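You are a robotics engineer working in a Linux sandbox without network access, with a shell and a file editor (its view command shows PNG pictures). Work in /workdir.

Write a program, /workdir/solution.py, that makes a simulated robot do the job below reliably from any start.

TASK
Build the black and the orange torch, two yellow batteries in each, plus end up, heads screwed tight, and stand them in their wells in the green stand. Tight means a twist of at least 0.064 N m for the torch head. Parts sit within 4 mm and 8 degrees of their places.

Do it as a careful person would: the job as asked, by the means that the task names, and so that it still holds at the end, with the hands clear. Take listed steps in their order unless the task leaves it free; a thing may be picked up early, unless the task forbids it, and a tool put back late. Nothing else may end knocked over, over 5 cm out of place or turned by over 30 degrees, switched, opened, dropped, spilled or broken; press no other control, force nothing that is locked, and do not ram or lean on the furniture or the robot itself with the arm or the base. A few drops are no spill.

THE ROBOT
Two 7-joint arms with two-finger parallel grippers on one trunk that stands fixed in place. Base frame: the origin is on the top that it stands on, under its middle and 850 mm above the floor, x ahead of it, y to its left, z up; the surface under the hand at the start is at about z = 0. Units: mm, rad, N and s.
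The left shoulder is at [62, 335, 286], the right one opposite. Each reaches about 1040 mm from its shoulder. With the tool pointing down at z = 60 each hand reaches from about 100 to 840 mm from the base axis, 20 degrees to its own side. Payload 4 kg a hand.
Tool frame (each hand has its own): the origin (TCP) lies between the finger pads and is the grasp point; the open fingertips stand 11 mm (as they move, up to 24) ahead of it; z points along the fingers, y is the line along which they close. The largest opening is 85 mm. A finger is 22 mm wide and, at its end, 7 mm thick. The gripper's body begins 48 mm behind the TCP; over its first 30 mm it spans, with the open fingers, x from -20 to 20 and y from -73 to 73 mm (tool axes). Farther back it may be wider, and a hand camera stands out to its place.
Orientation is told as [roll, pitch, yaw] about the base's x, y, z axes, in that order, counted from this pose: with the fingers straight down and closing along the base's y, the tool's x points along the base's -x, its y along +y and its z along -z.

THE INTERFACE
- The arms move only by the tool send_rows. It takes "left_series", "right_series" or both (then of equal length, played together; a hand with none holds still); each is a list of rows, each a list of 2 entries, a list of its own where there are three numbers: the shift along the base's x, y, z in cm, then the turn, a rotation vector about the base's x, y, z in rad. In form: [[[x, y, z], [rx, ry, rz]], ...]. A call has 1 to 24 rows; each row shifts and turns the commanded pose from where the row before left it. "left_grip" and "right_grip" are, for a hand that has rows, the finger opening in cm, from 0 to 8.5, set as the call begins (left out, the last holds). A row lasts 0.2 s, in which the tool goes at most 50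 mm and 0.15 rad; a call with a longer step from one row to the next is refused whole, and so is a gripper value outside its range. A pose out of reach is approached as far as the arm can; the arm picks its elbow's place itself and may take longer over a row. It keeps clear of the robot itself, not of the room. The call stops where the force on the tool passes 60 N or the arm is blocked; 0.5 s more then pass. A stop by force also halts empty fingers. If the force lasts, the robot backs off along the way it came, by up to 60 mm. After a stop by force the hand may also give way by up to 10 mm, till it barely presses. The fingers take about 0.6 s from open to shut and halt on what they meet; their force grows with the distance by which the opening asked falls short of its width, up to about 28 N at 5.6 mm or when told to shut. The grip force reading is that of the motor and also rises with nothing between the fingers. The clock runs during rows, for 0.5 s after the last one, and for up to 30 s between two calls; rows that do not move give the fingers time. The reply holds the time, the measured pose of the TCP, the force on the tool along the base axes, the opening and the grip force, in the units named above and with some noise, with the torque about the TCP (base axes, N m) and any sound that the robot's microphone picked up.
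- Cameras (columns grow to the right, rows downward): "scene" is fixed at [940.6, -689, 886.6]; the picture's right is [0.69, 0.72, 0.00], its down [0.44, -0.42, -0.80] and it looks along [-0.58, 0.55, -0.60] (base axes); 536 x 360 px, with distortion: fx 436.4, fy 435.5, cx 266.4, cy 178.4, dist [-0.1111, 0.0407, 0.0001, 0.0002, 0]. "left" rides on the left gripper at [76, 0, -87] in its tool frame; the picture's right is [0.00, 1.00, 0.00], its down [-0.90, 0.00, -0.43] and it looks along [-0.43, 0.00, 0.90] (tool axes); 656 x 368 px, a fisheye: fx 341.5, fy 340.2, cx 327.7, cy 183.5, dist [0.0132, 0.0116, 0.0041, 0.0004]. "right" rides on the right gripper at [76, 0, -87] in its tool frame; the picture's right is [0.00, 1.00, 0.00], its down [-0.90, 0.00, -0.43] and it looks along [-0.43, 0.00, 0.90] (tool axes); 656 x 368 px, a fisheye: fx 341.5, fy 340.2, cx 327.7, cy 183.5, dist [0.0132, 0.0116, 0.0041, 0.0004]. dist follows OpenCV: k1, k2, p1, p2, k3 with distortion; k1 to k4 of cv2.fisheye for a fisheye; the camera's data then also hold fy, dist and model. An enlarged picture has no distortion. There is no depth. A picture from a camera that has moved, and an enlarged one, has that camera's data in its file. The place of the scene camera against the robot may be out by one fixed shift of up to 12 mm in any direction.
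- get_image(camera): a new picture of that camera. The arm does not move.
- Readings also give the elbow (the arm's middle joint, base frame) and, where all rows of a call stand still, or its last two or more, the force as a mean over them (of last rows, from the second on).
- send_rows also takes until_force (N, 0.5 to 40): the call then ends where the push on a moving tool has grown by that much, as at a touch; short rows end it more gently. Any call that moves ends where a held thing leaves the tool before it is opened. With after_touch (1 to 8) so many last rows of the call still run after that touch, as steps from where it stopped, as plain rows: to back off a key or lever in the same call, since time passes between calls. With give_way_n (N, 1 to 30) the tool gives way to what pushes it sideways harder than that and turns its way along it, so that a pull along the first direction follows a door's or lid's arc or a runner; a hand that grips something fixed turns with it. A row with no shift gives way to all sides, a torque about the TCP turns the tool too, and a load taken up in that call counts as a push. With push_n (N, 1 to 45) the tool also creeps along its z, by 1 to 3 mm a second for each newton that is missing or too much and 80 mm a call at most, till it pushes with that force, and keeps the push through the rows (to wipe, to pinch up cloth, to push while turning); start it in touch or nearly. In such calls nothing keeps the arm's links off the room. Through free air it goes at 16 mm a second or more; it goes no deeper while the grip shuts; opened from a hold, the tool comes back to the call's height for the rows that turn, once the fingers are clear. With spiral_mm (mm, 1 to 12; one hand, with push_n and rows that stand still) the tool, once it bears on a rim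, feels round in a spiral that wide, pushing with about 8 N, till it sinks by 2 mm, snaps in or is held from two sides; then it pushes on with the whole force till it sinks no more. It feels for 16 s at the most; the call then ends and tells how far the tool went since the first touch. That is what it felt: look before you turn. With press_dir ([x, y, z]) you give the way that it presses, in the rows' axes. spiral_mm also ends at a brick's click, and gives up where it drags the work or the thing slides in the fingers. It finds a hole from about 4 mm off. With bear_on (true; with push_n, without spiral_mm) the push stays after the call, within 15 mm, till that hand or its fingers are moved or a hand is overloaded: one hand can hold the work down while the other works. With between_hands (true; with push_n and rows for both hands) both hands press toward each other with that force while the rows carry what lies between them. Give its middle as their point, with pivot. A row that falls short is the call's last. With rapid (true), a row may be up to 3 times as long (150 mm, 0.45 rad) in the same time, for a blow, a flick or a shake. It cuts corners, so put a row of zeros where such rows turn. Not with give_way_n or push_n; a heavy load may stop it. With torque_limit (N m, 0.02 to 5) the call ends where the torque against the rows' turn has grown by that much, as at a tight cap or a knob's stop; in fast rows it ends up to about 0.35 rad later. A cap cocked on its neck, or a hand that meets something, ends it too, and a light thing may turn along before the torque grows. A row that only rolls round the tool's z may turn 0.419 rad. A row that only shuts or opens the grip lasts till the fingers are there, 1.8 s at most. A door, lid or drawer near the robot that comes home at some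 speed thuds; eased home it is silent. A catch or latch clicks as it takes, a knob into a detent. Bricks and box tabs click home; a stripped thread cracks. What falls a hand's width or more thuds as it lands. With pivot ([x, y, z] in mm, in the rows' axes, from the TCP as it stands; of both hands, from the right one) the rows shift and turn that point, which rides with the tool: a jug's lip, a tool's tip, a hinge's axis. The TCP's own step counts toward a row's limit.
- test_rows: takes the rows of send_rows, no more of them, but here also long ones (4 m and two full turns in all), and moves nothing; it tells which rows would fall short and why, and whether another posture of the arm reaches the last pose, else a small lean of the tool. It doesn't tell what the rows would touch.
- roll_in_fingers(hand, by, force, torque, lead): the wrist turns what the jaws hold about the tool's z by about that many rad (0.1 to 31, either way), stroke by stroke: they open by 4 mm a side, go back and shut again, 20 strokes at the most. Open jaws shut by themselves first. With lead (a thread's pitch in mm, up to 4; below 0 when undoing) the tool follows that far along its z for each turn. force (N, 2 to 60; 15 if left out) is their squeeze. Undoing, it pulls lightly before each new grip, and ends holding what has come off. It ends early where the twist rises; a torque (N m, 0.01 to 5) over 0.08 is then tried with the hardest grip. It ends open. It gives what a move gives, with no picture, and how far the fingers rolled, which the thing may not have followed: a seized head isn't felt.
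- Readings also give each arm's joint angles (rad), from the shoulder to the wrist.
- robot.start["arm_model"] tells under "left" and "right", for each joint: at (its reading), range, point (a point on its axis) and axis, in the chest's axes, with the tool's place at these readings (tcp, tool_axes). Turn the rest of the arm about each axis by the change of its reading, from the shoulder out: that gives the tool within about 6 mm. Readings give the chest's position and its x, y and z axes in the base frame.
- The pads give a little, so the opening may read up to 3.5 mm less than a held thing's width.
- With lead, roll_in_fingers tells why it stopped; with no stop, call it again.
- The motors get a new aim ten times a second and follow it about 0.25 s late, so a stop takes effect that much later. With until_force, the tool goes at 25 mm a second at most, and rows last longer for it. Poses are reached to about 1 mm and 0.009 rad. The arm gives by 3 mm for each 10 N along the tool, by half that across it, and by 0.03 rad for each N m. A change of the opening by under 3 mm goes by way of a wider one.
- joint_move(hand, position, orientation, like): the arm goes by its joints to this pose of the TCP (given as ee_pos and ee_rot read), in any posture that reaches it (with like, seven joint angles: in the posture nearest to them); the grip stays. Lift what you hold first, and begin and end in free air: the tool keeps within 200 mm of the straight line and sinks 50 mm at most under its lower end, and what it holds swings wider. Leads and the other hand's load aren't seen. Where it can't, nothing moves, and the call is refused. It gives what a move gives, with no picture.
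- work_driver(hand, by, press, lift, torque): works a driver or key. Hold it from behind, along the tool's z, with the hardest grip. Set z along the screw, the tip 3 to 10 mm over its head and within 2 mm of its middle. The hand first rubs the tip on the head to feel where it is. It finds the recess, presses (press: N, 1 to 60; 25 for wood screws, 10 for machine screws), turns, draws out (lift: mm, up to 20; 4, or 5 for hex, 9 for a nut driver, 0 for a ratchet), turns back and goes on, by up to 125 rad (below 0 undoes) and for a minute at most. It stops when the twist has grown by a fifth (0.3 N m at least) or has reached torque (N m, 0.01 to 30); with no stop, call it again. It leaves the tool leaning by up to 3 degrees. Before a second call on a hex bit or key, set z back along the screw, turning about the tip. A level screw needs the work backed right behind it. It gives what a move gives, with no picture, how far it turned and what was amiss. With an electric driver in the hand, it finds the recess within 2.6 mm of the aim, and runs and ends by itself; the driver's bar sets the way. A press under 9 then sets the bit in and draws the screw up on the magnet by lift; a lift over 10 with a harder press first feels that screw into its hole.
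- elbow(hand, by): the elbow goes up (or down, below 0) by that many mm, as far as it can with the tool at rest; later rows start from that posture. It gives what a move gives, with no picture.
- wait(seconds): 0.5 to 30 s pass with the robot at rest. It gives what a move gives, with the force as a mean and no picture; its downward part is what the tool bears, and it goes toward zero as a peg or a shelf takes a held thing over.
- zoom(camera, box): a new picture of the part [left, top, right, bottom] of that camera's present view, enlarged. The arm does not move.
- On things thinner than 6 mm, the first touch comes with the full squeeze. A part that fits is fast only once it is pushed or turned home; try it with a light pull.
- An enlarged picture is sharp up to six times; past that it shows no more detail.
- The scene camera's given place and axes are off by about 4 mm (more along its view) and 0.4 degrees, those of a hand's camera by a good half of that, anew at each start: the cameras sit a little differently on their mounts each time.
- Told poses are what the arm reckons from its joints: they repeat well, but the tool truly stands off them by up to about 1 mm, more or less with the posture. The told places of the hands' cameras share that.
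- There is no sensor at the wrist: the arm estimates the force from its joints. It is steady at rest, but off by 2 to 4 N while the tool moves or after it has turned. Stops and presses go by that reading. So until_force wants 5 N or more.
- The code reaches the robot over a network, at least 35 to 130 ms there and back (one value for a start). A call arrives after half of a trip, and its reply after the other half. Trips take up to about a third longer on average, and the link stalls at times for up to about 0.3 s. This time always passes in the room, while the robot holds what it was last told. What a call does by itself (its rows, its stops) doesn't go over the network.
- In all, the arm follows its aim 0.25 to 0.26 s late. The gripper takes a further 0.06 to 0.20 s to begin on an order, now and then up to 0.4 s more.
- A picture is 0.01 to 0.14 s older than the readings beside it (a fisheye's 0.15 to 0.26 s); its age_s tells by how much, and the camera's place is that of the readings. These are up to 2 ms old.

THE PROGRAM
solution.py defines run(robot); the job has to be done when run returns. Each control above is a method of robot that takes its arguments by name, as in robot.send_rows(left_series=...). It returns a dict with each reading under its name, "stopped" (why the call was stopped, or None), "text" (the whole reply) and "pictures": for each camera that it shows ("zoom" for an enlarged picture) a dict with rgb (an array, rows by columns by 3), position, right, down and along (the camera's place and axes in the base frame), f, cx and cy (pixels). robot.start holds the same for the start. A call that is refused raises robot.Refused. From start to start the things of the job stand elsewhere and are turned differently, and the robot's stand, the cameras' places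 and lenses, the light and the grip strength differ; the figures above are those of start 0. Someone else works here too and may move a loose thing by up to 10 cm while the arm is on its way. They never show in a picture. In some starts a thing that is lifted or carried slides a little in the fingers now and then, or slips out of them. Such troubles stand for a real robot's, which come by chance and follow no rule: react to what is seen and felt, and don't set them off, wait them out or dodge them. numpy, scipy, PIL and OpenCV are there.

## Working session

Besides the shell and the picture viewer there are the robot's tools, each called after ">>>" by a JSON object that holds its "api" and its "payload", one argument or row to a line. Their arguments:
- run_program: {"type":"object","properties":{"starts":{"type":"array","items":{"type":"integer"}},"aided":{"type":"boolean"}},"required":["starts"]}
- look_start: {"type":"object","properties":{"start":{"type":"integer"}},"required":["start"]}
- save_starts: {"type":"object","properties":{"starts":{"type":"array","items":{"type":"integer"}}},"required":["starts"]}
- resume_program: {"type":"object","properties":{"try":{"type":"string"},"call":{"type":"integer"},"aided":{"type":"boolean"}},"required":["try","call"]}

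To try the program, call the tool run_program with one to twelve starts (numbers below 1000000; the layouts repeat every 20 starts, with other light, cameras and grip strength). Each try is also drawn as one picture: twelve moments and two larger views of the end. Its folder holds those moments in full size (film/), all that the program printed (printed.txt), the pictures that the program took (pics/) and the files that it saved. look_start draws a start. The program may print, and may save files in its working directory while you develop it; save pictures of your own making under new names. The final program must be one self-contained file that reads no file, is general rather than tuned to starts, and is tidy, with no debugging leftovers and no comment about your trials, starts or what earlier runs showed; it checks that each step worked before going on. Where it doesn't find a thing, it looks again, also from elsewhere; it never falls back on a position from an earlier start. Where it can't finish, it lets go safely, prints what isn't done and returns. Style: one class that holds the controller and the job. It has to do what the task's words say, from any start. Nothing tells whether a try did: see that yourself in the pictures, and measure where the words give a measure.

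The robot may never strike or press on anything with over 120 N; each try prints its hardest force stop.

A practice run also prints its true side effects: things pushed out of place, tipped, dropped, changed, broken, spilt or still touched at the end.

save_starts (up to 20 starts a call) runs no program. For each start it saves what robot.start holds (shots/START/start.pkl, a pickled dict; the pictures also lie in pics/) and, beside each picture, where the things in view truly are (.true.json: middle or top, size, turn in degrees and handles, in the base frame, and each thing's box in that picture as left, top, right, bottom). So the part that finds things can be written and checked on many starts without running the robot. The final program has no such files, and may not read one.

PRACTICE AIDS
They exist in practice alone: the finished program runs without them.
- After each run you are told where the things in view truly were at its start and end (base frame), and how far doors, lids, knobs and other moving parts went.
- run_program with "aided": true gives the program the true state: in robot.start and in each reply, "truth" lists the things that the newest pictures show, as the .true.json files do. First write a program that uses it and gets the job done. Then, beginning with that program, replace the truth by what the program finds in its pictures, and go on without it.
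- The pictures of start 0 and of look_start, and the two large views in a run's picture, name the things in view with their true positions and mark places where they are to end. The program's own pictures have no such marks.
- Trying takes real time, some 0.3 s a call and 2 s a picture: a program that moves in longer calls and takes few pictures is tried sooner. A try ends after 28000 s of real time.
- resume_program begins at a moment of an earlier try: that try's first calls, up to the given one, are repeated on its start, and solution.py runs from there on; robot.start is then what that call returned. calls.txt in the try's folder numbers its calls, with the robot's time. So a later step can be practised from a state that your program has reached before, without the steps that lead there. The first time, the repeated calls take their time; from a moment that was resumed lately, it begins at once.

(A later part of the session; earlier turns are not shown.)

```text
truly, at the end (base frame, mm): torch barrel middle [445.0, -133.0, 67.0], turned 164.0 degrees; long life battery middle [444.0, -134.0, 97.0], turned 94.0 degrees; long life battery middle [446.0, -217.0, 47.0], turned 102.0 degrees; torch barrel middle [444.0, -217.0, 67.0], turned -46.0 degrees; long life battery middle [446.0, -217.0, 97.0], turned -63.0 degrees; long life battery middle [444.0, -133.0, 47.0], turned 151.0 degrees; torch head middle [445.0, -133.0, 133.0], turned 154.0 degrees; torch head middle [445.0, -217.0, 133.0], turned 31.0 degrees; acrylic post middle [145.0, 616.0, 39.0], turned -90.0 degrees; tester contact slider middle [280.0, -427.0, 40.0], slid to 30.0 (shut 0.0, open 30.0); optical fibre middle [359.0, 359.0, 106.0]; acrylic post middle [145.0, 664.0, 39.0], turned -90.0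 degrees; battery test button middle [242.0, -420.0, 26.0], slid to -0.0 (shut 0.0, open 3.0); post holder middle [145.0, 640.0, 10.0], turned -90.0 degrees; battery tester middle [267.0, -385.0, 24.0], turned -90.0 degrees; blackened torch bulb middle [415.0, -400.0, 19.0], turned -90.0 degrees
truly, parts that move: black torch switch slides from 0 (shut) to 7 (open) mm: -0 at the start, -0 to -0 on the way, -0 at the end; inspection lamp switch turns from -18 (shut) to 18 (open) degrees: -18 at the start, -18 to -18 on the way, -18 at the end; sprung fixture plate slides from 0 (shut) to 4 (open) mm: -0 at the start, -0 to 0.5 on the way, -0 at the end; limit switch roller lever turns from 0 (shut) to 9 (open) degrees: -0 at the start, -0 to 0.7 on the way, -0 at the end; orange torch switch slides from 0 (shut) to 7 (open) mm: 0 at the start, 0 to 0 on the way, -0 at the end; blue torch switch slides from 0 (shut) to 7 (open) mm: 0 at the start, 0 to 0 on the way, 0 at the end; red torch switch slides from 0 (shut) to 7 (open) mm: 0 at the start, 0 to 0 on the way, 0 at the end; tester contact slider slides from 0 (shut) to 30 (open) mm: 30 at the start, 30 to 30 on the way, 30 at the end
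Both torches are built and stand in their wells.

start 171: the program ran to its end; ended at 571 s after 337 calls; force stops 0; side effects: none; picture: runs/039_start171/film.png
truly, at the start (base frame, mm): torch barrel middle [338.0, 271.0, 162.0], turned -81.0 degrees; long life battery middle [326.0, -116.0, 25.0], turned 35.0 degrees; long life battery middle [83.0, -102.0, 25.0], turned -178.0 degrees; torch barrel middle [205.0, 28.0, 61.0], turned 143.0 degrees; long life battery middle [210.0, 198.0, 25.0], turned -113.0 degrees; long life battery middle [208.0, 114.0, 25.0], turned 5.0 degrees; torch head middle [323.0, 177.0, 51.0], turned -90.0 degrees; torch head middle [214.0, -83.0, 15.0], turned -60.0 degrees; black torch switch middle [320.0, 265.0, 181.0], slid to -0.0 (shut 0.0, open 7.0); optical fibre middle [372.0, 274.0, 97.0]; optical fibre middle [308.0, 309.0, 106.0]; sprung fixture plate middle [324.0, 245.0, 57.0], slid to -0.0 (shut 0.0, open 4.0); optical fibre middle [350.0, 48.0, 60.0]; orange torch switch middle [216.0, 43.0, 79.0], slid to 0.0 (shut 0.0, open 7.0); torch head middle [500.0, -308.0, 135.0], turned -82.0 degrees; banana plug middle [448.0, 159.0, 6.0], turned -62.0 degrees
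truly, at the end (base frame, mm): torch barrel middle [395.0, -183.0, 67.0], turned -151.0 degrees; torch barrel middle [395.0, -267.0, 67.0], turned -135.0 degrees; long life battery middle [395.0, -185.0, 47.0], turned 168.0 degrees; long life battery middle [395.0, -185.0, 97.0], turned -40.0 degrees; torch head middle [395.0, -184.0, 133.0], turned 172.0 degrees; torch head middle [395.0, -267.0, 133.0], turned -70.0 degrees; tester contact slider middle [230.0, -477.0, 40.0], slid to 30.0 (shut 0.0, open 30.0); torch head middle [500.0, -438.0, 135.0], turned -87.0 degrees; battery test button middle [192.0, -470.0, 26.0], slid to -0.0 (shut 0.0, open 3.0); blackened torch bulb middle [365.0, -450.0, 19.0], turned -90.0 degrees; acrylic post middle [95.0, 566.0, 39.0], turned -90.0 degrees; acrylic post middle [95.0, 614.0, 39.0], turned -90.0 degrees; green torch switch middle [481.0, -439.0, 87.0], slid to 0.0 (shut 0.0, open 7.0); battery tester middle [218.0, -435.0, 24.0], turned -90.0 degrees; optical fibre middle [308.0, 309.0, 106.0]; torch bulb middle [365.0, -410.0, 19.0], turned -90.0 degrees
truly, parts that move: black torch switch slides from 0 (shut) to 7 (open) mm: -0 at the start, -0 to -0 on the way, -0 at the end; sprung fixture plate slides from 0 (shut) to 4 (open) mm: -0 at the start, -0 to 0.6 on the way, -0 at the end; orange torch switch slides from 0 (shut) to 7 (open) mm: 0 at the start, 0 to 0 on the way, -0 at the end; limit switch roller lever turns from 0 (shut) to 9 (open) degrees: -0 at the start, -0 to 0.7 on the way, -0 at the end; blue torch switch slides from 0 (shut) to 7 (open) mm: 0 at the start, 0 to 0 on the way, 0 at the end; red torch switch slides from 0 (shut) to 7 (open) mm: 0 at the start, 0 to 0 on the way, 0 at the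 end; tester contact slider slides from 0 (shut) to 30 (open) mm: 30 at the start, 30 to 30 on the way, 30 at the end; battery test button slides from 0 (shut) to 3 (open) mm: -0 at the start, -0 to -0 on the way, -0 at the end
the left hand missed the yellow battery
the yellow battery is not where it was
Both torches are built and stand in their wells.

start 172: the program ran to its end; ended at 601 s after 334 calls; force stops 0; side effects: none; picture: runs/039_start172/film.png
truly, at the start (base frame, mm): torch barrel middle [388.0, 220.0, 162.0], turned -81.0 degrees; long life battery middle [538.0, 162.0, 25.0], turned 114.0 degrees; long life battery middle [121.0, -7.0, 25.0], turned 149.0 degrees; torch barrel middle [47.0, -109.0, 61.0], turned 66.0 degrees; long life battery middle [139.0, -204.0, 25.0], turned -114.0 degrees; long life battery middle [176.0, -69.0, 25.0], turned 141.0 degrees; torch head middle [373.0, 127.0, 51.0], turned -90.0 degrees; torch head middle [242.0, -157.0, 15.0], turned -32.0 degrees; black torch switch middle [370.0, 215.0, 181.0], slid to -0.0 (shut 0.0, open 7.0); optical fibre middle [422.0, 224.0, 97.0]; optical fibre middle [359.0, 259.0, 106.0]; sprung fixture plate middle [374.0, 195.0, 57.0], slid to -0.0 (shut 0.0, open 4.0); optical fibre middle [399.0, -2.0, 60.0]; limit switch roller lever middle [343.0, 65.0, 26.0], turned to -0.0 degrees (shut 0.0, open 9.0); banana plug middle [498.0, 109.0, 6.0], turned -62.0 degrees; torch head middle [550.0, -358.0, 135.0], turned -82.0 degrees
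truly, at the end (base frame, mm): torch barrel middle [445.0, -233.0, 67.0], turned -90.0 degrees; long life battery middle [446.0, -234.0, 47.0], turned 93.0 degrees; long life battery middle [446.0, -234.0, 97.0], turned 171.0 degrees; torch barrel middle [445.0, -316.0, 67.0], turned 164.0 degrees; long life battery middle [444.0, -317.0, 97.0], turned -162.0 degrees; long life battery middle [444.0, -317.0, 47.0], turned -35.0 degrees; torch head middle [446.0, -233.0, 133.0], turned -135.0 degrees; torch head middle [445.0, -316.0, 133.0], turned -98.0 degrees; tester contact slider middle [280.0, -527.0, 40.0], slid to 30.0 (shut 0.0, open 30.0); battery test button middle [242.0, -520.0, 26.0], slid to -0.0 (shut 0.0, open 3.0); acrylic post middle [145.0, 564.0, 39.0], turned -90.0 degrees; battery tester middle [267.0, -485.0, 24.0], turned -90.0 degrees; acrylic post middle [145.0, 516.0, 39.0], turned -90.0 degrees; blackened torch bulb middle [415.0, -500.0, 19.0], turned -90.0 degrees; post holder middle [145.0, 540.0, 10.0], turned -90.0 degrees; torch head middle [550.0, -488.0, 135.0], turned -87.0 degrees
truly, parts that move: black torch switch slides from 0 (shut) to 7 (open) mm: -0 at the start, -0 to -0 on the way, -0 at the end; sprung fixture plate slides from 0 (shut) to 4 (open) mm: -0 at the start, -0 to 0.2 on the way, -0 at the end; limit switch roller lever turns from 0 (shut) to 9 (open) degrees: -0 at the start, -0 to -0 on the way, -0 at the end; orange torch switch slides from 0 (shut) to 7 (open) mm: 0 at the start, 0 to 0 on the way, -0 at the end; blue torch switch slides from 0 (shut) to 7 (open) mm: 0 at the start, 0 to 0 on the way, 0 at the end; red torch switch slides from 0 (shut) to 7 (open) mm: 0 at the start, 0 to 0 on the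 way, 0 at the end; tester contact slider slides from 0 (shut) to 30 (open) mm: 30 at the start, 30 to 30 on the way, 30 at the end; battery test button slides from 0 (shut) to 3 (open) mm: -0 at the start, -0 to -0 on the way, -0 at the end
Both torches are built and stand in their wells.

start 173: the program ran to its end; ended at 537 s after 325 calls; force stops 0; side effects: none; picture: runs/039_start173/film.png
truly, at the start (base frame, mm): torch barrel middle [388.0, 221.0, 162.0], turned -81.0 degrees; long life battery middle [165.0, -154.0, 25.0], turned -144.0 degrees; long life battery middle [112.0, -82.0, 25.0], turned 49.0 degrees; torch barrel middle [339.0, -97.0, 61.0], turned 88.0 degrees; long life battery middle [283.0, 161.0, 25.0], turned 21.0 degrees; long life battery middle [215.0, -183.0, 25.0], turned 16.0 degrees; torch head middle [373.0, 127.0, 51.0], turned -90.0 degrees; torch head middle [288.0, -170.0, 15.0], turned -36.0 degrees; black torch switch middle [370.0, 215.0, 181.0], slid to -0.0 (shut 0.0, open 7.0); inspection lamp switch middle [525.0, -148.0, 441.0], turned to -18.0 degrees (shut -18.0, open 18.0); optical fibre middle [422.0, 224.0, 97.0]; optical fibre middle [358.0, 259.0, 106.0]; orange torch switch middle [358.0, -97.0, 79.0], slid to 0.0 (shut 0.0, open 7.0); sprung fixture plate middle [374.0, 195.0, 57.0], slid to -0.0 (shut 0.0, open 4.0); optical fibre middle [400.0, -2.0, 60.0]; limit switch roller lever middle [343.0, 66.0, 26.0], turned to -0.0 degrees (shut 0.0, open 9.0)
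truly, at the end (base frame, mm): torch barrel middle [445.0, -232.0, 67.0], turned -75.0 degrees; long life battery middle [445.0, -318.0, 47.0], turned -125.0 degrees; long life battery middle [446.0, -233.0, 97.0], turned 125.0 degrees; torch barrel middle [445.0, -317.0, 67.0], turned -105.0 degrees; long life battery middle [446.0, -233.0, 47.0], turned -2.0 degrees; long life battery middle [445.0, -317.0, 97.0], turned 34.0 degrees; torch head middle [445.0, -232.0, 133.0], turned -114.0 degrees; torch head middle [445.0, -317.0, 133.0], turned -12.0 degrees; tester contact slider middle [280.0, -527.0, 40.0], slid to 30.0 (shut 0.0, open 30.0); battery test button middle [242.0, -520.0, 26.0], slid to -0.0 (shut 0.0, open 3.0); acrylic post middle [145.0, 564.0, 39.0], turned -90.0 degrees; battery tester middle [268.0, -485.0, 24.0], turned -90.0 degrees; acrylic post middle [145.0, 516.0, 39.0], turned -90.0 degrees; blackened torch bulb middle [415.0, -500.0, 19.0], turned -90.0 degrees; post holder middle [145.0, 540.0, 10.0], turned -90.0 degrees; torch head middle [550.0, -488.0, 135.0], turned -87.0 degrees
truly, parts that move: black torch switch slides from 0 (shut) to 7 (open) mm: -0 at the start, -0 to -0 on the way, -0 at the end; inspection lamp switch turns from -18 (shut) to 18 (open) degrees: -18 at the start, -18 to -18 on the way, -18 at the end; orange torch switch slides from 0 (shut) to 7 (open) mm: 0 at the start, 0 to 0 on the way, -0 at the end; sprung fixture plate slides from 0 (shut) to 4 (open) mm: -0 at the start, -0 to 0.2 on the way, -0 at the end; limit switch roller lever turns from 0 (shut) to 9 (open) degrees: -0 at the start, -0 to -0 on the way, -0 at the end; blue torch switch slides from 0 (shut) to 7 (open) mm: 0 at the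 start, 0 to 0 on the way, 0 at the end; red torch switch slides from 0 (shut) to 7 (open) mm: 0 at the start, 0 to 0 on the way, 0 at the end; tester contact slider slides from 0 (shut) to 30 (open) mm: 30 at the start, 30 to 30 on the way, 30 at the end
Both torches are built and stand in their wells.

start 174: the program ran to its end; ended at 636 s after 362 calls; force stops 0; side effects: none; picture: runs/039_start174/film.png
truly, at the start (base frame, mm): torch barrel middle [338.0, 221.0, 162.0], turned -81.0 degrees; long life battery middle [136.0, -183.0, 25.0], turned 17.0 degrees; long life battery middle [108.0, -66.0, 25.0], turned 117.0 degrees; torch barrel middle [252.0, -156.0, 61.0], turned 48.0 degrees; long life battery middle [217.0, 116.0, 25.0], turned -27.0 degrees; long life battery middle [326.0, -135.0, 25.0], turned 157.0 degrees; torch head middle [323.0, 127.0, 51.0], turned -90.0 degrees; torch head middle [242.0, -53.0, 15.0], turned -82.0 degrees; black torch switch middle [320.0, 215.0, 181.0], slid to -0.0 (shut 0.0, open 7.0); optical fibre middle [308.0, 259.0, 106.0]; optical fibre middle [372.0, 224.0, 97.0]; sprung fixture plate middle [324.0, 195.0, 57.0], slid to -0.0 (shut 0.0, open 4.0); torch head middle [500.0, -358.0, 135.0], turned -82.0 degrees; limit switch roller lever middle [293.0, 66.0, 26.0], turned to -0.0 degrees (shut 0.0, open 9.0); torch bulb middle [565.0, -93.0, 40.0], turned 160.0 degrees; alkaline battery middle [297.0, -296.0, 29.0], turned -40.0 degrees
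truly, at the end (base frame, mm): torch barrel middle [395.0, -233.0, 67.0], turned -136.0 degrees; long life battery middle [395.0, -317.0, 97.0], turned 65.0 degrees; long life battery middle [396.0, -317.0, 47.0], turned -38.0 degrees; torch barrel middle [394.0, -316.0, 67.0], turned -76.0 degrees; torch head middle [396.0, -233.0, 133.0], turned 154.0 degrees; torch head middle [395.0, -316.0, 133.0], turned -48.0 degrees; tester contact slider middle [230.0, -527.0, 40.0], slid to 30.0 (shut 0.0, open 30.0); torch head middle [500.0, -488.0, 135.0], turned -87.0 degrees; battery test button middle [192.0, -520.0, 26.0], slid to -0.0 (shut 0.0, open 3.0); blackened torch bulb middle [365.0, -500.0, 19.0], turned -90.0 degrees; green torch switch middle [481.0, -489.0, 87.0], slid to 0.0 (shut 0.0, open 7.0); battery tester middle [218.0, -485.0, 24.0], turned -90.0 degrees; torch head middle [500.0, -422.0, 135.0], turned -102.0 degrees; torch bulb middle [365.0, -460.0, 19.0], turned -90.0 degrees; bulb rack middle [365.0, -480.0, 8.0], turned -90.0 degrees; acrylic post middle [95.0, 564.0, 39.0], turned -90.0 degrees
truly, parts that move: black torch switch slides from 0 (shut) to 7 (open) mm: -0 at the start, -0 to -0 on the way, -0 at the end; sprung fixture plate slides from 0 (shut) to 4 (open) mm: -0 at the start, -0 to 0.2 on the way, -0 at the end; limit switch roller lever turns from 0 (shut) to 9 (open) degrees: -0 at the start, -0 to -0 on the way, -0 at the end; orange torch switch slides from 0 (shut) to 7 (open) mm: 0 at the start, 0 to 0 on the way, -0 at the end; blue torch switch slides from 0 (shut) to 7 (open) mm: 0 at the start, 0 to 0 on the way, 0 at the end; red torch switch slides from 0 (shut) to 7 (open) mm: 0 at the start, 0 to 0 on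 the way, 0 at the end; tester contact slider slides from 0 (shut) to 30 (open) mm: 30 at the start, 30 to 30 on the way, 30 at the end; battery test button slides from 0 (shut) to 3 (open) mm: -0 at the start, -0 to -0 on the way, -0 at the end
the yellow battery slipped from the left hand
Both torches are built and stand in their wells.

start 175: the program ran to its end; ended at 541 s after 318 calls; force stops 0; side effects: none; picture: runs/039_start175/film.png
truly, at the start (base frame, mm): torch barrel middle [388.0, 270.0, 162.0], turned -81.0 degrees; long life battery middle [92.0, 7.0, 25.0], turned 58.0 degrees; long life battery middle [243.0, -14.0, 25.0], turned 162.0 degrees; torch barrel middle [264.0, -159.0, 61.0], turned 175.0 degrees; long life battery middle [168.0, -1.0, 25.0], turned 172.0 degrees; long life battery middle [330.0, -108.0, 25.0], turned 88.0 degrees; torch head middle [373.0, 177.0, 51.0], turned -90.0 degrees; torch head middle [256.0, -81.0, 15.0], turned -80.0 degrees; inspection lamp switch middle [525.0, -98.0, 441.0], turned to -18.0 degrees (shut -18.0, open 18.0); black torch switch middle [370.0, 265.0, 181.0], slid to -0.0 (shut 0.0, open 7.0); orange torch switch middle [265.0, -140.0, 79.0], slid to 0.0 (shut 0.0, open 7.0); optical fibre middle [359.0, 309.0, 106.0]; optical fibre middle [422.0, 274.0, 97.0]; torch head middle [550.0, -308.0, 135.0], turned -82.0 degrees; alkaline battery middle [347.0, -246.0, 29.0], turned -40.0 degrees; rechargeable battery middle [295.0, -244.0, 29.0], turned -90.0 degrees
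truly, at the end (base frame, mm): torch barrel middle [444.0, -182.0, 67.0], turned -120.0 degrees; long life battery middle [444.0, -269.0, 97.0], turned 49.0 degrees; long life battery middle [445.0, -183.0, 47.0], turned 173.0 degrees; torch barrel middle [444.0, -267.0, 67.0], turned -136.0 degrees; long life battery middle [445.0, -183.0, 97.0], turned 172.0 degrees; long life battery middle [444.0, -269.0, 47.0], turned 85.0 degrees; torch head middle [445.0, -182.0, 133.0], turned -38.0 degrees; torch head middle [444.0, -268.0, 133.0], turned -91.0 degrees; tester contact slider middle [280.0, -477.0, 40.0], slid to 30.0 (shut 0.0, open 30.0); battery test button middle [242.0, -470.0, 26.0], slid to -0.0 (shut 0.0, open 3.0); acrylic post middle [145.0, 566.0, 39.0], turned -90.0 degrees; acrylic post middle [145.0, 614.0, 39.0], turned -90.0 degrees; battery tester middle [267.0, -435.0, 24.0], turned -90.0 degrees; post holder middle [145.0, 590.0, 10.0], turned -90.0 degrees; blackened torch bulb middle [415.0, -450.0, 19.0], turned -90.0 degrees; optical fibre middle [359.0, 309.0, 106.0]
truly, parts that move: inspection lamp switch turns from -18 (shut) to 18 (open) degrees: -18 at the start, -18 to -18 on the way, -18 at the end; black torch switch slides from 0 (shut) to 7 (open) mm: -0 at the start, -0 to -0 on the way, -0 at the end; orange torch switch slides from 0 (shut) to 7 (open) mm: 0 at the start, 0 to 0 on the way, -0 at the end; sprung fixture plate slides from 0 (shut) to 4 (open) mm: -0 at the start, -0 to 0.3 on the way, -0 at the end; limit switch roller lever turns from 0 (shut) to 9 (open) degrees: -0 at the start, -0 to 0.2 on the way, -0 at the end; tester contact slider slides from 0 (shut) to 30 (open) mm: 30 at the start, 30 to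 30 on the way, 30 at the end; battery test button slides from 0 (shut) to 3 (open) mm: -0 at the start, -0 to -0 on the way, -0 at the end
Both torches are built and stand in their wells.
```

View /workdir/runs/039_start169/film.png

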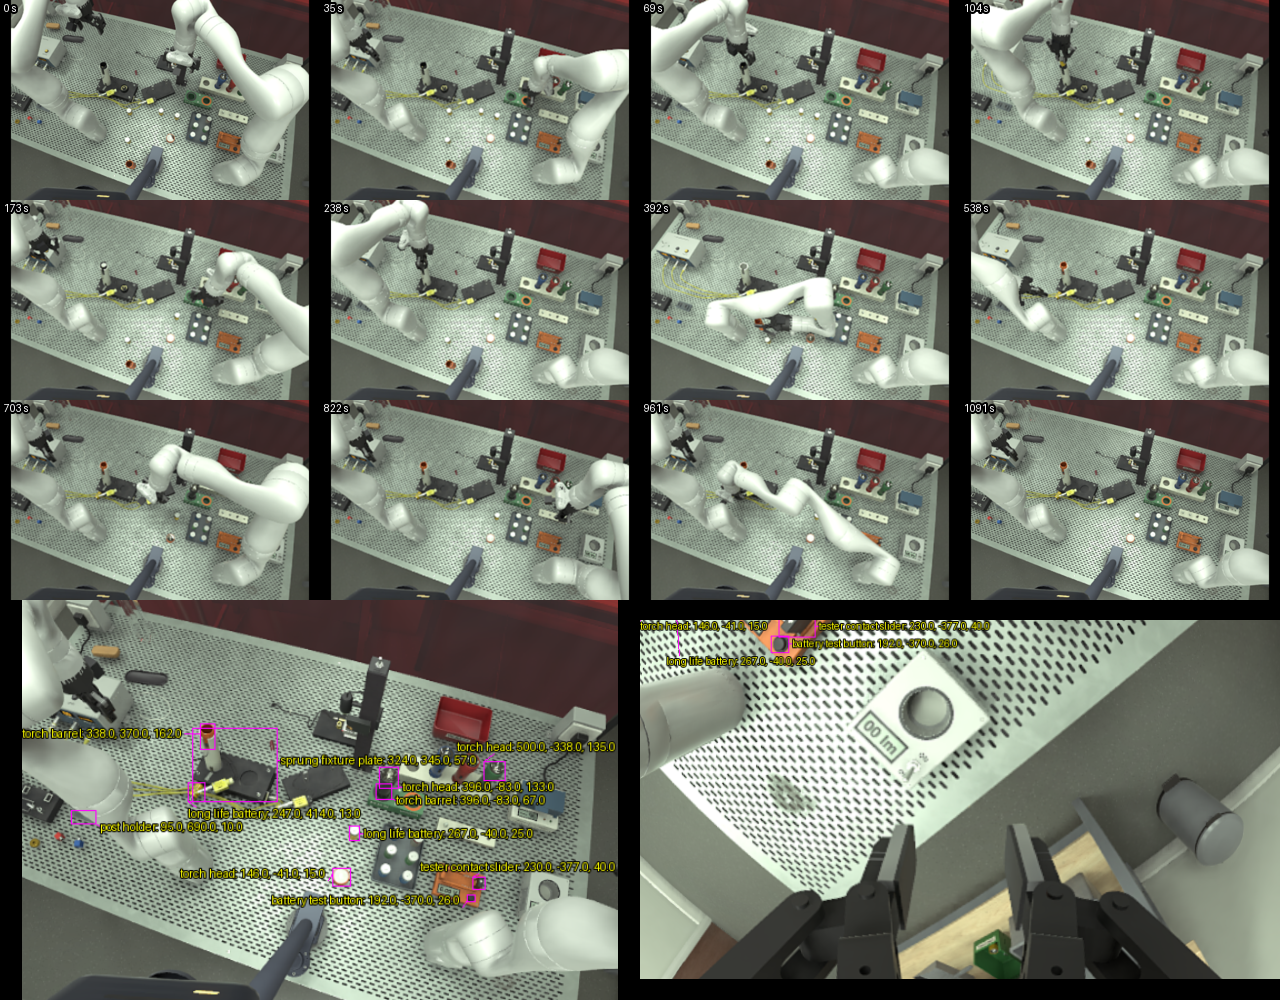

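```bash
cd /workdir && ls runs/039_start169 && wc -l runs/039_start169/calls.txt && sed -n 200,330p runs/039_start169/calls.txt | cut -c1-220
```

```text
calls.txt
film
film.png
pics
printed.txt
solution.py
685 runs/039_start169/calls.txt
200 315.3 s send_rows
201 318.5 s send_rows
202 320.3 s joint_move
203 322.7 s send_rows
204 324.6 s joint_move
205 324.7 s zoom
206 325.8 s send_rows
207 326.6 s send_rows
208 327.4 s send_rows
209 329.8 s send_rows
210 331.4 s send_rows
211 333.2 s send_rows
212 335.4 s send_rows
213 336.7 s send_rows
214 337.9 s send_rows
215 340.5 s wait
216 342.5 s joint_move
217 344.8 s send_rows
218 347.4 s joint_move
219 347.5 s zoom
220 349.6 s send_rows
221 351.5 s send_rows
222 351.6 s zoom
223 353.5 s send_rows
224 355.3 s send_rows
225 355.4 s zoom
226 355.5 s get_image
227 355.6 s zoom
228 359.2 s send_rows
229 361.2 s joint_move
230 363.9 s send_rows
231 365.5 s joint_move
232 365.6 s zoom
233 366.8 s send_rows
234 369.1 s send_rows
235 371.1 s send_rows
236 372.8 s joint_move
237 374.7 s send_rows
238 374.8 s zoom
239 376.4 s send_rows
240 377.2 s send_rows
241 378.0 s send_rows
242 378.8 s send_rows
243 381.6 s send_rows
244 383.0 s send_rows
245 384.1 s send_rows
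246 384.3 s zoom
247 386.6 s send_rows
248 388.6 s send_rows
249 390.6 s send_rows
250 392.4 s joint_move
251 392.5 s zoom
252 393.5 s send_rows
253 394.3 s send_rows
254 395.1 s send_rows
255 395.9 s send_rows
256 397.9 s send_rows
257 399.1 s send_rows
258 400.3 s send_rows
259 402.8 s send_rows
260 402.9 s zoom
261 404.9 s send_rows
262 406.6 s send_rows
263 408.4 s joint_move
264 409.2 s send_rows
265 411.6 s send_rows
266 413.1 s send_rows
267 414.3 s send_rows
268 416.3 s send_rows
269 418.1 s send_rows
270 419.9 s joint_move
271 420.0 s zoom
272 420.2 s zoom
273 421.2 s send_rows
274 422.0 s send_rows
275 427.4 s send_rows
276 428.4 s send_rows
277 428.5 s zoom
278 429.3 s send_rows
279 430.1 s send_rows
280 430.8 s send_rows
281 434.2 s send_rows
282 435.5 s send_rows
283 436.7 s send_rows
284 436.8 s zoom
285 437.6 s send_rows
286 438.4 s send_rows
287 439.7 s send_rows
288 440.5 s send_rows
289 444.1 s send_rows
290 445.5 s send_rows
291 446.7 s send_rows
292 448.9 s send_rows
293 450.9 s send_rows
294 450.9 s zoom
295 452.5 s send_rows
296 454.5 s send_rows
297 457.0 s joint_move
298 458.6 s send_rows
299 461.2 s joint_move
300 461.3 s zoom
301 462.7 s send_rows
302 463.5 s send_rows
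303 464.3 s send_rows
304 466.7 s send_rows
305 467.9 s send_rows
306 469.1 s send_rows
307 472.1 s send_rows
308 474.9 s joint_move
309 476.8 s send_rows
310 478.0 s send_rows
311 480.5 s wait
312 482.5 s send_rows
313 482.6 s zoom
314 482.8 s get_image
315 482.9 s zoom
316 488.6 s send_rows
317 491.0 s send_rows
318 493.1 s joint_move
319 495.3 s send_rows
320 495.4 s zoom
321 499.1 s send_rows
322 500.2 s send_rows
323 503.5 s send_rows
324 505.7 s send_rows
325 508.1 s joint_move
326 511.0 s send_rows
327 513.4 s send_rows
328 516.0 s joint_move
329 516.0 s zoom
330 517.2 s send_rows
```

```bash
cd /workdir && sed -n 420,900p solution.py
```

```text
    mount: np.ndarray

    @property
    def score(self):
        return (self.share - 0.55) * self.count


def fit(views, outline, top, axis, shifts, turns, mount=False, reaches=(1.5, 0.8, 0.5)):
    """Fits an outline to the edges in views, from top and axis.

    The three shifts (mm) and two turns (rotation vectors) tell by about how much it may be off.
    With mount, the camera's error of mounting is fitted too.
    """
    def unpack(x):
        seen = [remounted(view, x[5:] * MOUNT_SPREAD) for view in views] if mount else views
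        return top + x[:3] @ shifts, turn(x[3:5] @ turns), seen

    def misses(x, matches):
        centre, rotation, seen = unpack(x)
        return np.concatenate([dot(project(view, centre + local @ rotation.T) - found, normal) / scale
                               for view, (local, normal, found, scale) in zip(seen, matches)])

    def cost(x, matches, spread):
        miss = misses(x, matches) / spread
        return np.concatenate([0.3 * np.sign(miss) * np.sqrt(np.log1p(miss ** 2)), x])

    x = np.zeros(11 if mount else 5)
    for reach in reaches:
        centre, rotation, seen = unpack(x)
        matches, count = [], 0
        for view in seen:
            points, normal, found, strength = edge_points(view, outline, centre, rotation @ axis, reach)
            good = strength > 0.025
            count += len(points)
            matches.append(((points[good] - centre) @ rotation, normal[good], found[good], pixels_per_mm(view, centre)))
        x = least_squares(cost, x, args=(matches, 0.3 * reach), x_scale='jac', max_nfev=25).x
    centre, rotation, _ = unpack(x)
    tolerance = max(0.4, norm(views[0]['eye'] - centre) / 600)
    share = np.sum(np.abs(misses(x, matches)) < tolerance) / max(count, 40)
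    return Fit(centre, rotation @ axis, share, count, x[5:] * MOUNT_SPREAD if mount else np.zeros(6))


def fit_standing(view, outline, top, axis, span, doubt=0.2):
    """Finds an outline of known level and axis within span (mm) of where it is expected.

    doubt tells by about how much its level may seem to be off.
    """
    plane, sight, start = square_to(axis), unit(top - view['eye']), top
    for reach, step in ((span, 1.2), (3.5, 0.35)):
        start = match(view, outline, [(start, axis, grid(*(reach * plane), step=step))], step)[1]
    found = fit([view], outline, start, axis, np.vstack([20 * plane, doubt * sight]), 0.002 * plane)
    sight = found.top - view['eye']
    return replace(found, top=found.top + sight * dot(top - found.top, axis) / dot(sight, axis))


def fit_lying(view, outline, top, axis, length, span, sweep):
    """Finds the outline of a lying part within span (mm) and sweep (rad) of where it is expected."""
    for reach, arc, step in ((span, sweep, 1.5), (3.0, 5 / length, 0.7)):
        middle, shifts = top - axis * length / 2, grid([reach, 0, 0], [0, reach, 0], step=step)
        axes = turn(grid(arc * UP, step=3 * step / length)) @ axis
        _, top, axis = match(view, outline, [(middle + a * length / 2, a, shifts) for a in axes], step)
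    return fit([view], outline, top, axis, np.diag([20, 20, 0.7]), np.array([0.3 * UP, 0.02 * np.cross(UP, axis)]))


def fit_leaning(view, outline, flat, radius, length):
    """Fits the outline of a part that has only one end on the bench, from a fit that took it to lie flat."""
    middle, side = flat.top - flat.axis * length / 2, unit(np.cross(UP, flat.axis))
    ray = (view['eye'] - middle) / (view['eye'] - middle)[2]
    axes = unit(flat.axis + grid(0.9 * ray, 13 / length * side, step=4 / length))
    levels = radius * norm(axes[:, :2]) + np.abs(axes[:, 2]) * length / 2
    tops = middle + np.outer(levels - middle[2], ray) + axes * length / 2
    shifts = grid(14 * np.cross(side, UP), 6 * side, step=1.5)
    _, top, axis = match(view, outline, [(top, axis, shifts) for top, axis in zip(tops, axes)], 1.5)
    return fit([view], outline, top, axis, np.diag([20, 20, 0.7]), np.array([0.3 * UP, 0.1 * side]),
               reaches=(2.5, 1.5, 0.8, 0.5))


def fit_mount(views, tops, outline, axis):
    """How a hand's camera is off on its mount, from views in which an outline of known level seemed to be at tops.

    Returns the outline's fit, with that error.
    """
    def misses(x):
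        seen = [(project(remounted(view, x[3:] * MOUNT_SPREAD), tops[0] + x[:3]) - project(view, top))
                / (0.2 * pixels_per_mm(view, top)) for view, top in zip(views, tops)]
        return np.concatenate(seen + [x[3:], [x[:3] @ axis / 0.3]])

    x = least_squares(misses, np.zeros(9), loss='soft_l1', f_scale=2).x
    plane, error = square_to(axis), x[3:] * MOUNT_SPREAD
    found = fit([remounted(view, error) for view in views], outline, tops[0] + x[:3], axis,
                np.vstack([20 * plane, 0.3 * axis]), 0.005 * plane, mount=True, reaches=(2.0, 1.2, 0.8, 0.5))
    return replace(found, mount=error + found.mount)


def find_tab(view, barrel):
    """The direction of the brass tab on a barrel's rim, which lies over its switch; None if it does not show."""
    if dot(unit(view['eye'] - barrel.top), barrel.axis) < 0.25:
        return None
    directions = around(barrel.axis, 360)
    points = barrel.top + np.array([14.3, 14.8, 15.3])[:, None, None] * directions
    plane = view['planes'][LIGHT] if barrel.colour == 'black' else -view['planes'][ORANGE]
    arcs = (np.arange(360)[:, None] + np.arange(-16, 17)) % 360
    values = sample(plane, project(view, points)).min(axis=0)[arcs]
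    heights = np.minimum(np.mean(values[:, 9:14] - values[:, :5], axis=1),
                         np.mean(values[:, -14:-9] - values[:, -5:], axis=1))
    heights[hidden(view, points[0])[arcs].mean(axis=1) > 0.2] = 0
    peak = np.argmax(heights)
    if heights[peak] < 0.05:
        return None
    profile = values[peak] - np.linspace(values[peak, :3].mean(), values[peak, -3:].mean(), 33)
    return unit(np.clip(profile / np.median(profile[10:-10]) - 0.3, 0, 0.4) @ directions[arcs[peak]])


# The things of the job

@dataclass(eq=False)
class Part:
    """A round part, told by the middle of its top face and the direction from its foot to its top.

    top is None while its place is not known; it is then sought from `near` on, until a close look shows it. key is
    the direction of a barrel's switch, sunk how deep the part sits in something, turned how far a head has been
    screwed on, and missed where a close look did not show the part. vain_axes are the tool's axes in grasps that
    came to nothing.
    """
    colour: str
    kind: str
    top: np.ndarray = None
    axis: np.ndarray = field(default_factory=UP.copy)
    key: np.ndarray = None
    sunk: float = 0.0
    turned: float = 0.0
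    near: np.ndarray = None
    missed: list = field(default_factory=list)
    vain_axes: list = field(default_factory=list)

    def __str__(self):
        return f'{self.colour} {self.kind}'

    @property
    def radius(self):
        return SIZES[self.kind][0]

    @property
    def least_radius(self):
        return SIZES['barrel' if self.kind == 'torch' else self.kind][0]

    @property
    def mean_radius(self):
        return (self.least_radius + self.radius) / 2

    @property
    def length(self):
        return SIZES[self.kind][1]

    @property
    def by_ends(self):
        """Whether this part, told in the tool frame, has its ends toward the fingers."""
        return abs(self.axis[1]) > 0.7

    @property
    def widths(self):
        """The least and the greatest width of this part, told in the tool frame, between the fingers."""
        return (self.length, self.length) if self.by_ends else (2 * self.least_radius, 2 * self.radius)

    @property
    def middle(self):
        return self.top - self.axis * self.length / 2

    @property
    def foot(self):
        return self.top - self.axis * self.length

    @property
    def floor(self):
        """The level of the part's lowest point."""
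        return max(min(self.top[2], self.foot[2]) - self.mean_radius * norm(self.axis[:2]), 0.0)

    @property
    def lying(self):
        return abs(self.axis[2]) < 0.7

    @property
    def outline(self):
        """What shows of the part: of one that sits in something, only its top."""
        shown = {'barrel': 'rim'}.get(self.kind, 'lens') if self.sunk else self.kind
        return OUTLINES[f'{self.colour} {shown}']

    @property
    def reversed(self):
        return replace(self, top=self.foot, axis=-self.axis)

    def propped(self, rise):
        """This lying part with one end on its floor and the other that much off it: the top, or below 0 the foot."""
        axis = unit(across(self.axis, UP) + rise / self.length * UP)
        middle = self.middle * [1, 1, 0] + (self.floor + self.mean_radius + abs(rise) / 2) * UP
        return replace(self, top=middle + axis * self.length / 2, axis=axis)

    def lose(self, near=None):
        """Forgets the part's place, to seek it from near on or else from where it last surely was."""
        if near is not None or self.near is None:
            self.near = self.middle if near is None else near
        self.top, self.sunk, self.turned = None, 0.0, 0.0

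    def spheres(self):
        first, last = self.radius * 0.7, self.length - self.radius * 0.7
        levels = np.linspace(first, max(first, last), int(1.5 * self.length / self.radius) + 1)
        return np.column_stack([self.top - np.outer(levels, self.axis), np.full(len(levels), self.radius * 1.1)])

    def carried(self, position, axes):
        """This part, which is told in the tool frame, in the base frame."""
        return replace(self, top=position + axes @ self.top, axis=axes @ self.axis,
                       key=None if self.key is None else axes @ self.key)

    def gripped(self, position, axes):
        """This part in the frame of a tool at this pose."""
        return self.carried(-axes.T @ position, axes.T)

    def tool_poses(self, top, axis, keys):
        """Tool poses that bring this part, told in the tool frame, to top and axis, turned toward each of keys."""
        key = square_to(self.axis)[0] if self.key is None else self.key
        axes = frame(axis, keys) @ frame(self.axis, key).T
        return top - axes @ self.top, axes


@dataclass
class Seat:
    """Where a part is to go: a mouth with its outline (None for the bare bench), and how deep the foot goes in.

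    In a firm seat the part comes to bear; in another it is let go as far down as the fingers can take it.
    key is the direction in which a barrel's switch has to point.
    """
    outline: str
    top: np.ndarray
    axis: np.ndarray
    depth: float
    firm: bool
    key: np.ndarray = None

    def stops_switch(self, depth):
        """Whether a barrel that bears at this depth does so with its switch."""
        return self.key is not None and abs(depth - SWITCH_LEVEL) < 5


@dataclass
class Grasp:
    """A tool pose about a part and the way out from it. From a direct one the part goes straight to its seat."""
    hand: str
    position: np.ndarray
    axes: np.ndarray
    way_out: np.ndarray
    opening: float
    direct: bool


class Trouble(Exception):
    """A step did not work."""


class Missing(Trouble):
    """A part is nowhere to be seen."""


class TorchBuilder:
    """The controller of both arms, and the job."""

    def __init__(self, robot):
        self.robot = robot
        self.state = robot.start
        self.held = dict.fromkeys(HANDS)        # the part in each hand
        self.hold = dict.fromkeys(HANDS)        # and how it sits there, in the tool frame
        self.taken_by = {}                      # the grasp by which it was picked up
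        self.parked = set()
        self.parts = []
        self.vain_eyes = []                     # camera places from which a close look did not show its part
        self.random = np.random.default_rng(0)
        self.boxes = MAST
        self.wells, self.tube, self.nest = {}, None, None
        self.shoulder, self.roll_sign, self.camera = {}, {}, {}
        for hand in HANDS:
            model = robot.start['arm_model'][hand]
            joints, tcp = np.array(model['point']), np.array(model['tcp'])
            self.shoulder[hand] = joints[0] * [1, 1, 0] + robot.start['chest position']
            self.links = norm(np.array([joints[3] - joints[1], joints[5] - joints[3], tcp - joints[5]]))
            self.roll_sign[hand] = np.sign(np.dot(model['axis'][6], tcp - joints[5]))
            view, tool = self.make_view('scene', robot.start['pictures'][hand]), self.axes(hand)
            self.camera[hand] = dict(view, eye=(view['eye'] - self.position(hand)) @ tool, axes=tool.T @ view['axes'])
        self.camera['scene'] = self.make_view('scene', robot.start['pictures']['scene'])

    # Readings

    def call(self, control, **arguments):
        try:
            reply = getattr(self.robot, control)(**arguments)
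        except self.robot.Refused as refusal:
            raise Trouble(f'{control} was refused: {refusal}') from None
        self.state = {**self.state, **reply}
        return reply

    def position(self, hand):
        return np.array(self.state[hand + '_ee_pos'], float)

    def axes(self, hand):
        return Rotation.from_euler('xyz', self.state[hand + '_ee_rot']).as_matrix() @ TOOL_DOWN

    def opening(self, hand):
        return self.state[hand + '_grip_width']

    def load(self, hand):
        """The part in the hand, where it now is."""
        return self.hold[hand].carried(self.position(hand), self.axes(hand))

    def by_top(self, hand):
        hold = self.hold[hand]
        return norm(hold.top) < norm(hold.foot) and not hold.by_ends

    def holder(self, part):
        return next((hand for hand in HANDS if self.held[hand] is part), None)

    # Pictures

    def lens_at(self, hand, position, axes):
        """What the hand's camera would be at this pose of the tool, on which it rides."""
        mount = self.camera[hand]
        return dict(mount, tcp=position, tool=axes, opening=self.opening(hand), eye=position + axes @ mount['eye'],
                    axes=axes @ mount['axes'])

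    def lens(self, camera):
        if camera in HANDS:
            return self.lens_at(camera, self.position(camera), self.axes(camera))
        return self.camera[camera]

    def make_view(self, camera, picture):
        view = dict(picture, planes=colour_planes(picture['rgb']))
        if camera in HANDS:
            lens = self.lens(camera)
            return dict(view, **{name: lens[name] for name in ('tcp', 'tool', 'opening', 'eye', 'axes')})
        axes = Rotation.from_matrix(np.column_stack([picture[k] for k in ('right', 'down', 'along')])).as_matrix()
        return dict(view, eye=np.array(picture['position'], float), axes=axes)

    def picture(self, camera):
        return self.make_view(camera, self.call('get_image', camera=camera)['pictures'][camera])

    def close_up(self, camera, points, margin):
        """An enlarged picture of what lies within margin (mm) of the points."""
        lens, points = self.lens(camera), np.reshape(points, (-1, 3))
        size = np.array(lens['rgb'].shape[1::-1])
        pixels, spare = project(lens, points), margin * pixels_per_mm(lens, points)[:, None]
        low, high = np.clip([(pixels - spare).min(axis=0), (pixels + spare).max(axis=0)], 0, size)
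        half = np.clip(max(high - low) / 2, size[0] / 12, size[1] / 2 - 1)
        middle = np.clip((low + high) / 2, half, size - half - 1)
        box = [int(v) for v in (*(middle - half), *(middle + half))]
        return self.make_view(camera, self.call('zoom', camera=camera, box=box)['pictures']['zoom'])

    # Reach and clearance

    def posture(self, hand, position, along):
        """Elbow, wrist and forearm direction, elbow up, for TCP positions and tool directions."""
        upper, fore, tool = self.links
        wrist = position - tool * along
        span = wrist - self.shoulder[hand]
        length = norm(span)[..., None]
        ahead = (upper ** 2 - fore ** 2 + length ** 2) / (2 * length)
        rise = np.sqrt(np.maximum(upper ** 2 - ahead ** 2, 0))
        elbow = self.shoulder[hand] + ahead * unit(span) + rise * across(UP, unit(span))
        return elbow, wrist, unit(wrist - elbow)

    def roll(self, hand, position, axes):
        """The angle of the last joint at this pose; it is zero where the camera faces away from the arm."""
        along = axes[..., 2]
        return angle_about(along, self.posture(hand, position, along)[2], axes[..., 0])

    def present_roll(self, hand):
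        roll = self.roll(hand, self.position(hand), self.axes(hand))
        joint = self.roll_sign[hand] * self.state[hand + '_joint angles'][6]
        return roll + 2 * np.pi * np.round((joint - roll) / (2 * np.pi))

    def rolled(self, hand, position, along, roll):
        """The tool's axes for a direction and an angle of the last joint."""
        zero = across(self.posture(hand, position, along)[2], along)
        roll = np.asarray(roll)[..., None]
        return frame(along, np.cos(roll) * zero + np.sin(roll) * np.cross(along, zero))

    def planned_joints(self, hand):
        """The joint angles with which the arm would have its elbow up at the present pose."""
        position, along, sign = self.position(hand), self.axes(hand)[:, 2], self.roll_sign[hand]
        elbow, wrist, fore = self.posture(hand, position, along)
        upper, out = unit(elbow - self.shoulder[hand]), across(wrist - self.shoulder[hand], UP)
        twist = angle_about(fore, np.cross(upper, fore), np.cross(fore, along))
        return np.array([-sign * np.arctan2(out[1], out[0]), np.arctan2(upper @ out, upper[2]), 0, angle(upper, fore),
                         sign * twist, angle(fore, along), sign * self.present_roll(hand)])

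    def reach_margin(self, hand, position, axes):
        """How far (roughly in mm) the poses are from the limits of the shoulder, the elbow and the wrist."""
        along = axes[..., 2]
        elbow, wrist, fore = self.posture(hand, position, along)
        span = wrist - self.shoulder[hand]
        length, bend = norm(span), angle(fore, along)
        twist = angle(np.cross(elbow - self.shoulder[hand], fore), np.cross(fore, along))
        return np.min([length - 252, self.links[0] + self.links[1] - 18 - length, 200 * (1.98 - bend),
                       200 * (bend - 0.3), 200 * (1.9 - twist), norm(span[..., :2]) - 110,
                       200 * (2.4 - np.abs(np.arctan2(span[..., 1], span[..., 0])))], axis=0)

    def in_reach(self, hand, position, axes, margin=4.0):
        pose = hand, position, axes
        return (self.reach_margin(*pose) > margin) & (np.abs(self.roll(*pose)) < ROLL_LIMIT)

    def arm_spheres(self, hand, position, axes, opening, elbow=None):
        """Spheres (..., n, 4) that cover the hand and, as the last ones, the arm's links at these poses."""
        planned, wrist, _ = self.posture(hand, position, axes[..., 2])
        joints = np.stack(np.broadcast_arrays(wrist, planned if elbow is None else elbow, self.shoulder[hand]), axis=-2)
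        centres = ARM[:, :3] @ joints
        links = np.concatenate([centres, np.broadcast_to(ARM[:, 3:], centres.shape[:-1] + (1,))], axis=-1)
        return np.concatenate([placed(hand_spheres(opening), position, axes), links], axis=-2)

    def loose_spheres(self, ignore=()):
        return [part.spheres() for part in self.parts
                if part.top is not None and part not in ignore and not self.holder(part)]

    def bystanders(self, point):
        """The spheres of the loose parts, but for those of a part at this point."""
        return [spheres for spheres in self.loose_spheres() if sphere_gaps(np.append(point, 10)[None], spheres) > 0]

    def clearance(self, hand, position, axes, opening, ignore=(), load=None, other_arm=False):
        """The least gap from the arm, and from a load (a part in the tool frame), to all else."""
        spheres = self.arm_spheres(hand, position, axes, opening)
        gap = box_gaps(spheres[..., :-len(ARM), :], MOUNTS)
        if load:
            spheres = np.concatenate([spheres, placed(load.spheres(), position, axes)], axis=-2)
        gap = np.min([gap, box_gaps(spheres, self.boxes), (spheres[..., 2] - spheres[..., 3]).min(axis=-1)], axis=0)
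        things = self.loose_spheres(ignore)
        if other_arm:
            other = OTHER[hand]
            arm = self.arm_spheres(other, self.position(other), self.axes(other), self.opening(other),
                                   np.array(self.state[other + '_elbow']))
            things.append(arm + [0, 0, 0, 15])
        return np.minimum(gap, sphere_gaps(spheres, np.concatenate(things))) if things else gap

    def room(self, hand, positions, axes, opening, ignore=(), load=None):
        """The clearance at each of the poses; -inf where one is out of reach."""
        gaps, able = np.full(len(positions), -np.inf), self.in_reach(hand, positions, axes)
        if able.any():
            gaps[able] = self.clearance(hand, positions[able], axes[able], opening, ignore, load)
        return gaps

    def strain(self, hand, positions, axes):
        """A cost for poses near the limits of the arm's reach."""
        return (3 * np.maximum(0, 1 - self.reach_margin(hand, positions, axes) / 40)
                + 2 * np.maximum(0, np.abs(self.roll(hand, positions, axes)) - 2.2))

    def effort(self, hand, positions, axes):
        """A cost of getting to these poses, by which to choose between otherwise equal ones."""
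        return (self.strain(hand, positions, axes) + norm(positions - self.position(hand)) / 600
                + (hand in self.parked) + 0.2 * np.abs(self.roll(hand, positions, axes) - self.present_roll(hand)))

    # Moves

    def play(self, hand, positions, axes, **options):
        """Sends the rows that lead through these poses. Returns why the robot stopped, or None."""
        self.parked.discard(hand)
        positions = np.vstack([self.position(hand), positions])
        axes = np.concatenate([self.axes(hand)[None], axes])
        turns = Rotation.from_matrix(axes[1:] @ np.swapaxes(axes[:-1], 1, 2)).as_rotvec()
        rows = np.stack([np.diff(positions, axis=0) / 10, turns], axis=1).tolist()
        for first in range(0, len(rows), 24):
            stopped = self.call('send_rows', **{hand + '_series': rows[first:first + 24]}, **options)['stopped']
            self.check_hold(hand)
            if stopped:
                return stopped
        return None

    def line(self, hand, position, axes=None, step=30.0, **options):
        """Moves straight to a pose. Returns why the robot stopped, or None."""
        start, begin = self.position(hand), self.axes(hand)
        rotation = np.zeros(3) if axes is None else Rotation.from_matrix(axes @ begin.T).as_rotvec()
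        count = int(max(norm(position - start) / step, norm(rotation) / 0.12)) + 1
        shares = np.arange(1, count + 1)[:, None] / count
        return self.play(hand, start + shares * (position - start), turn(shares * rotation) @ begin, **options)

    def move(self, hand, position, axes=None, step=30.0):
        """Moves straight to a pose, which nothing should hinder."""
        stopped = self.line(hand, position, axes, step)
```

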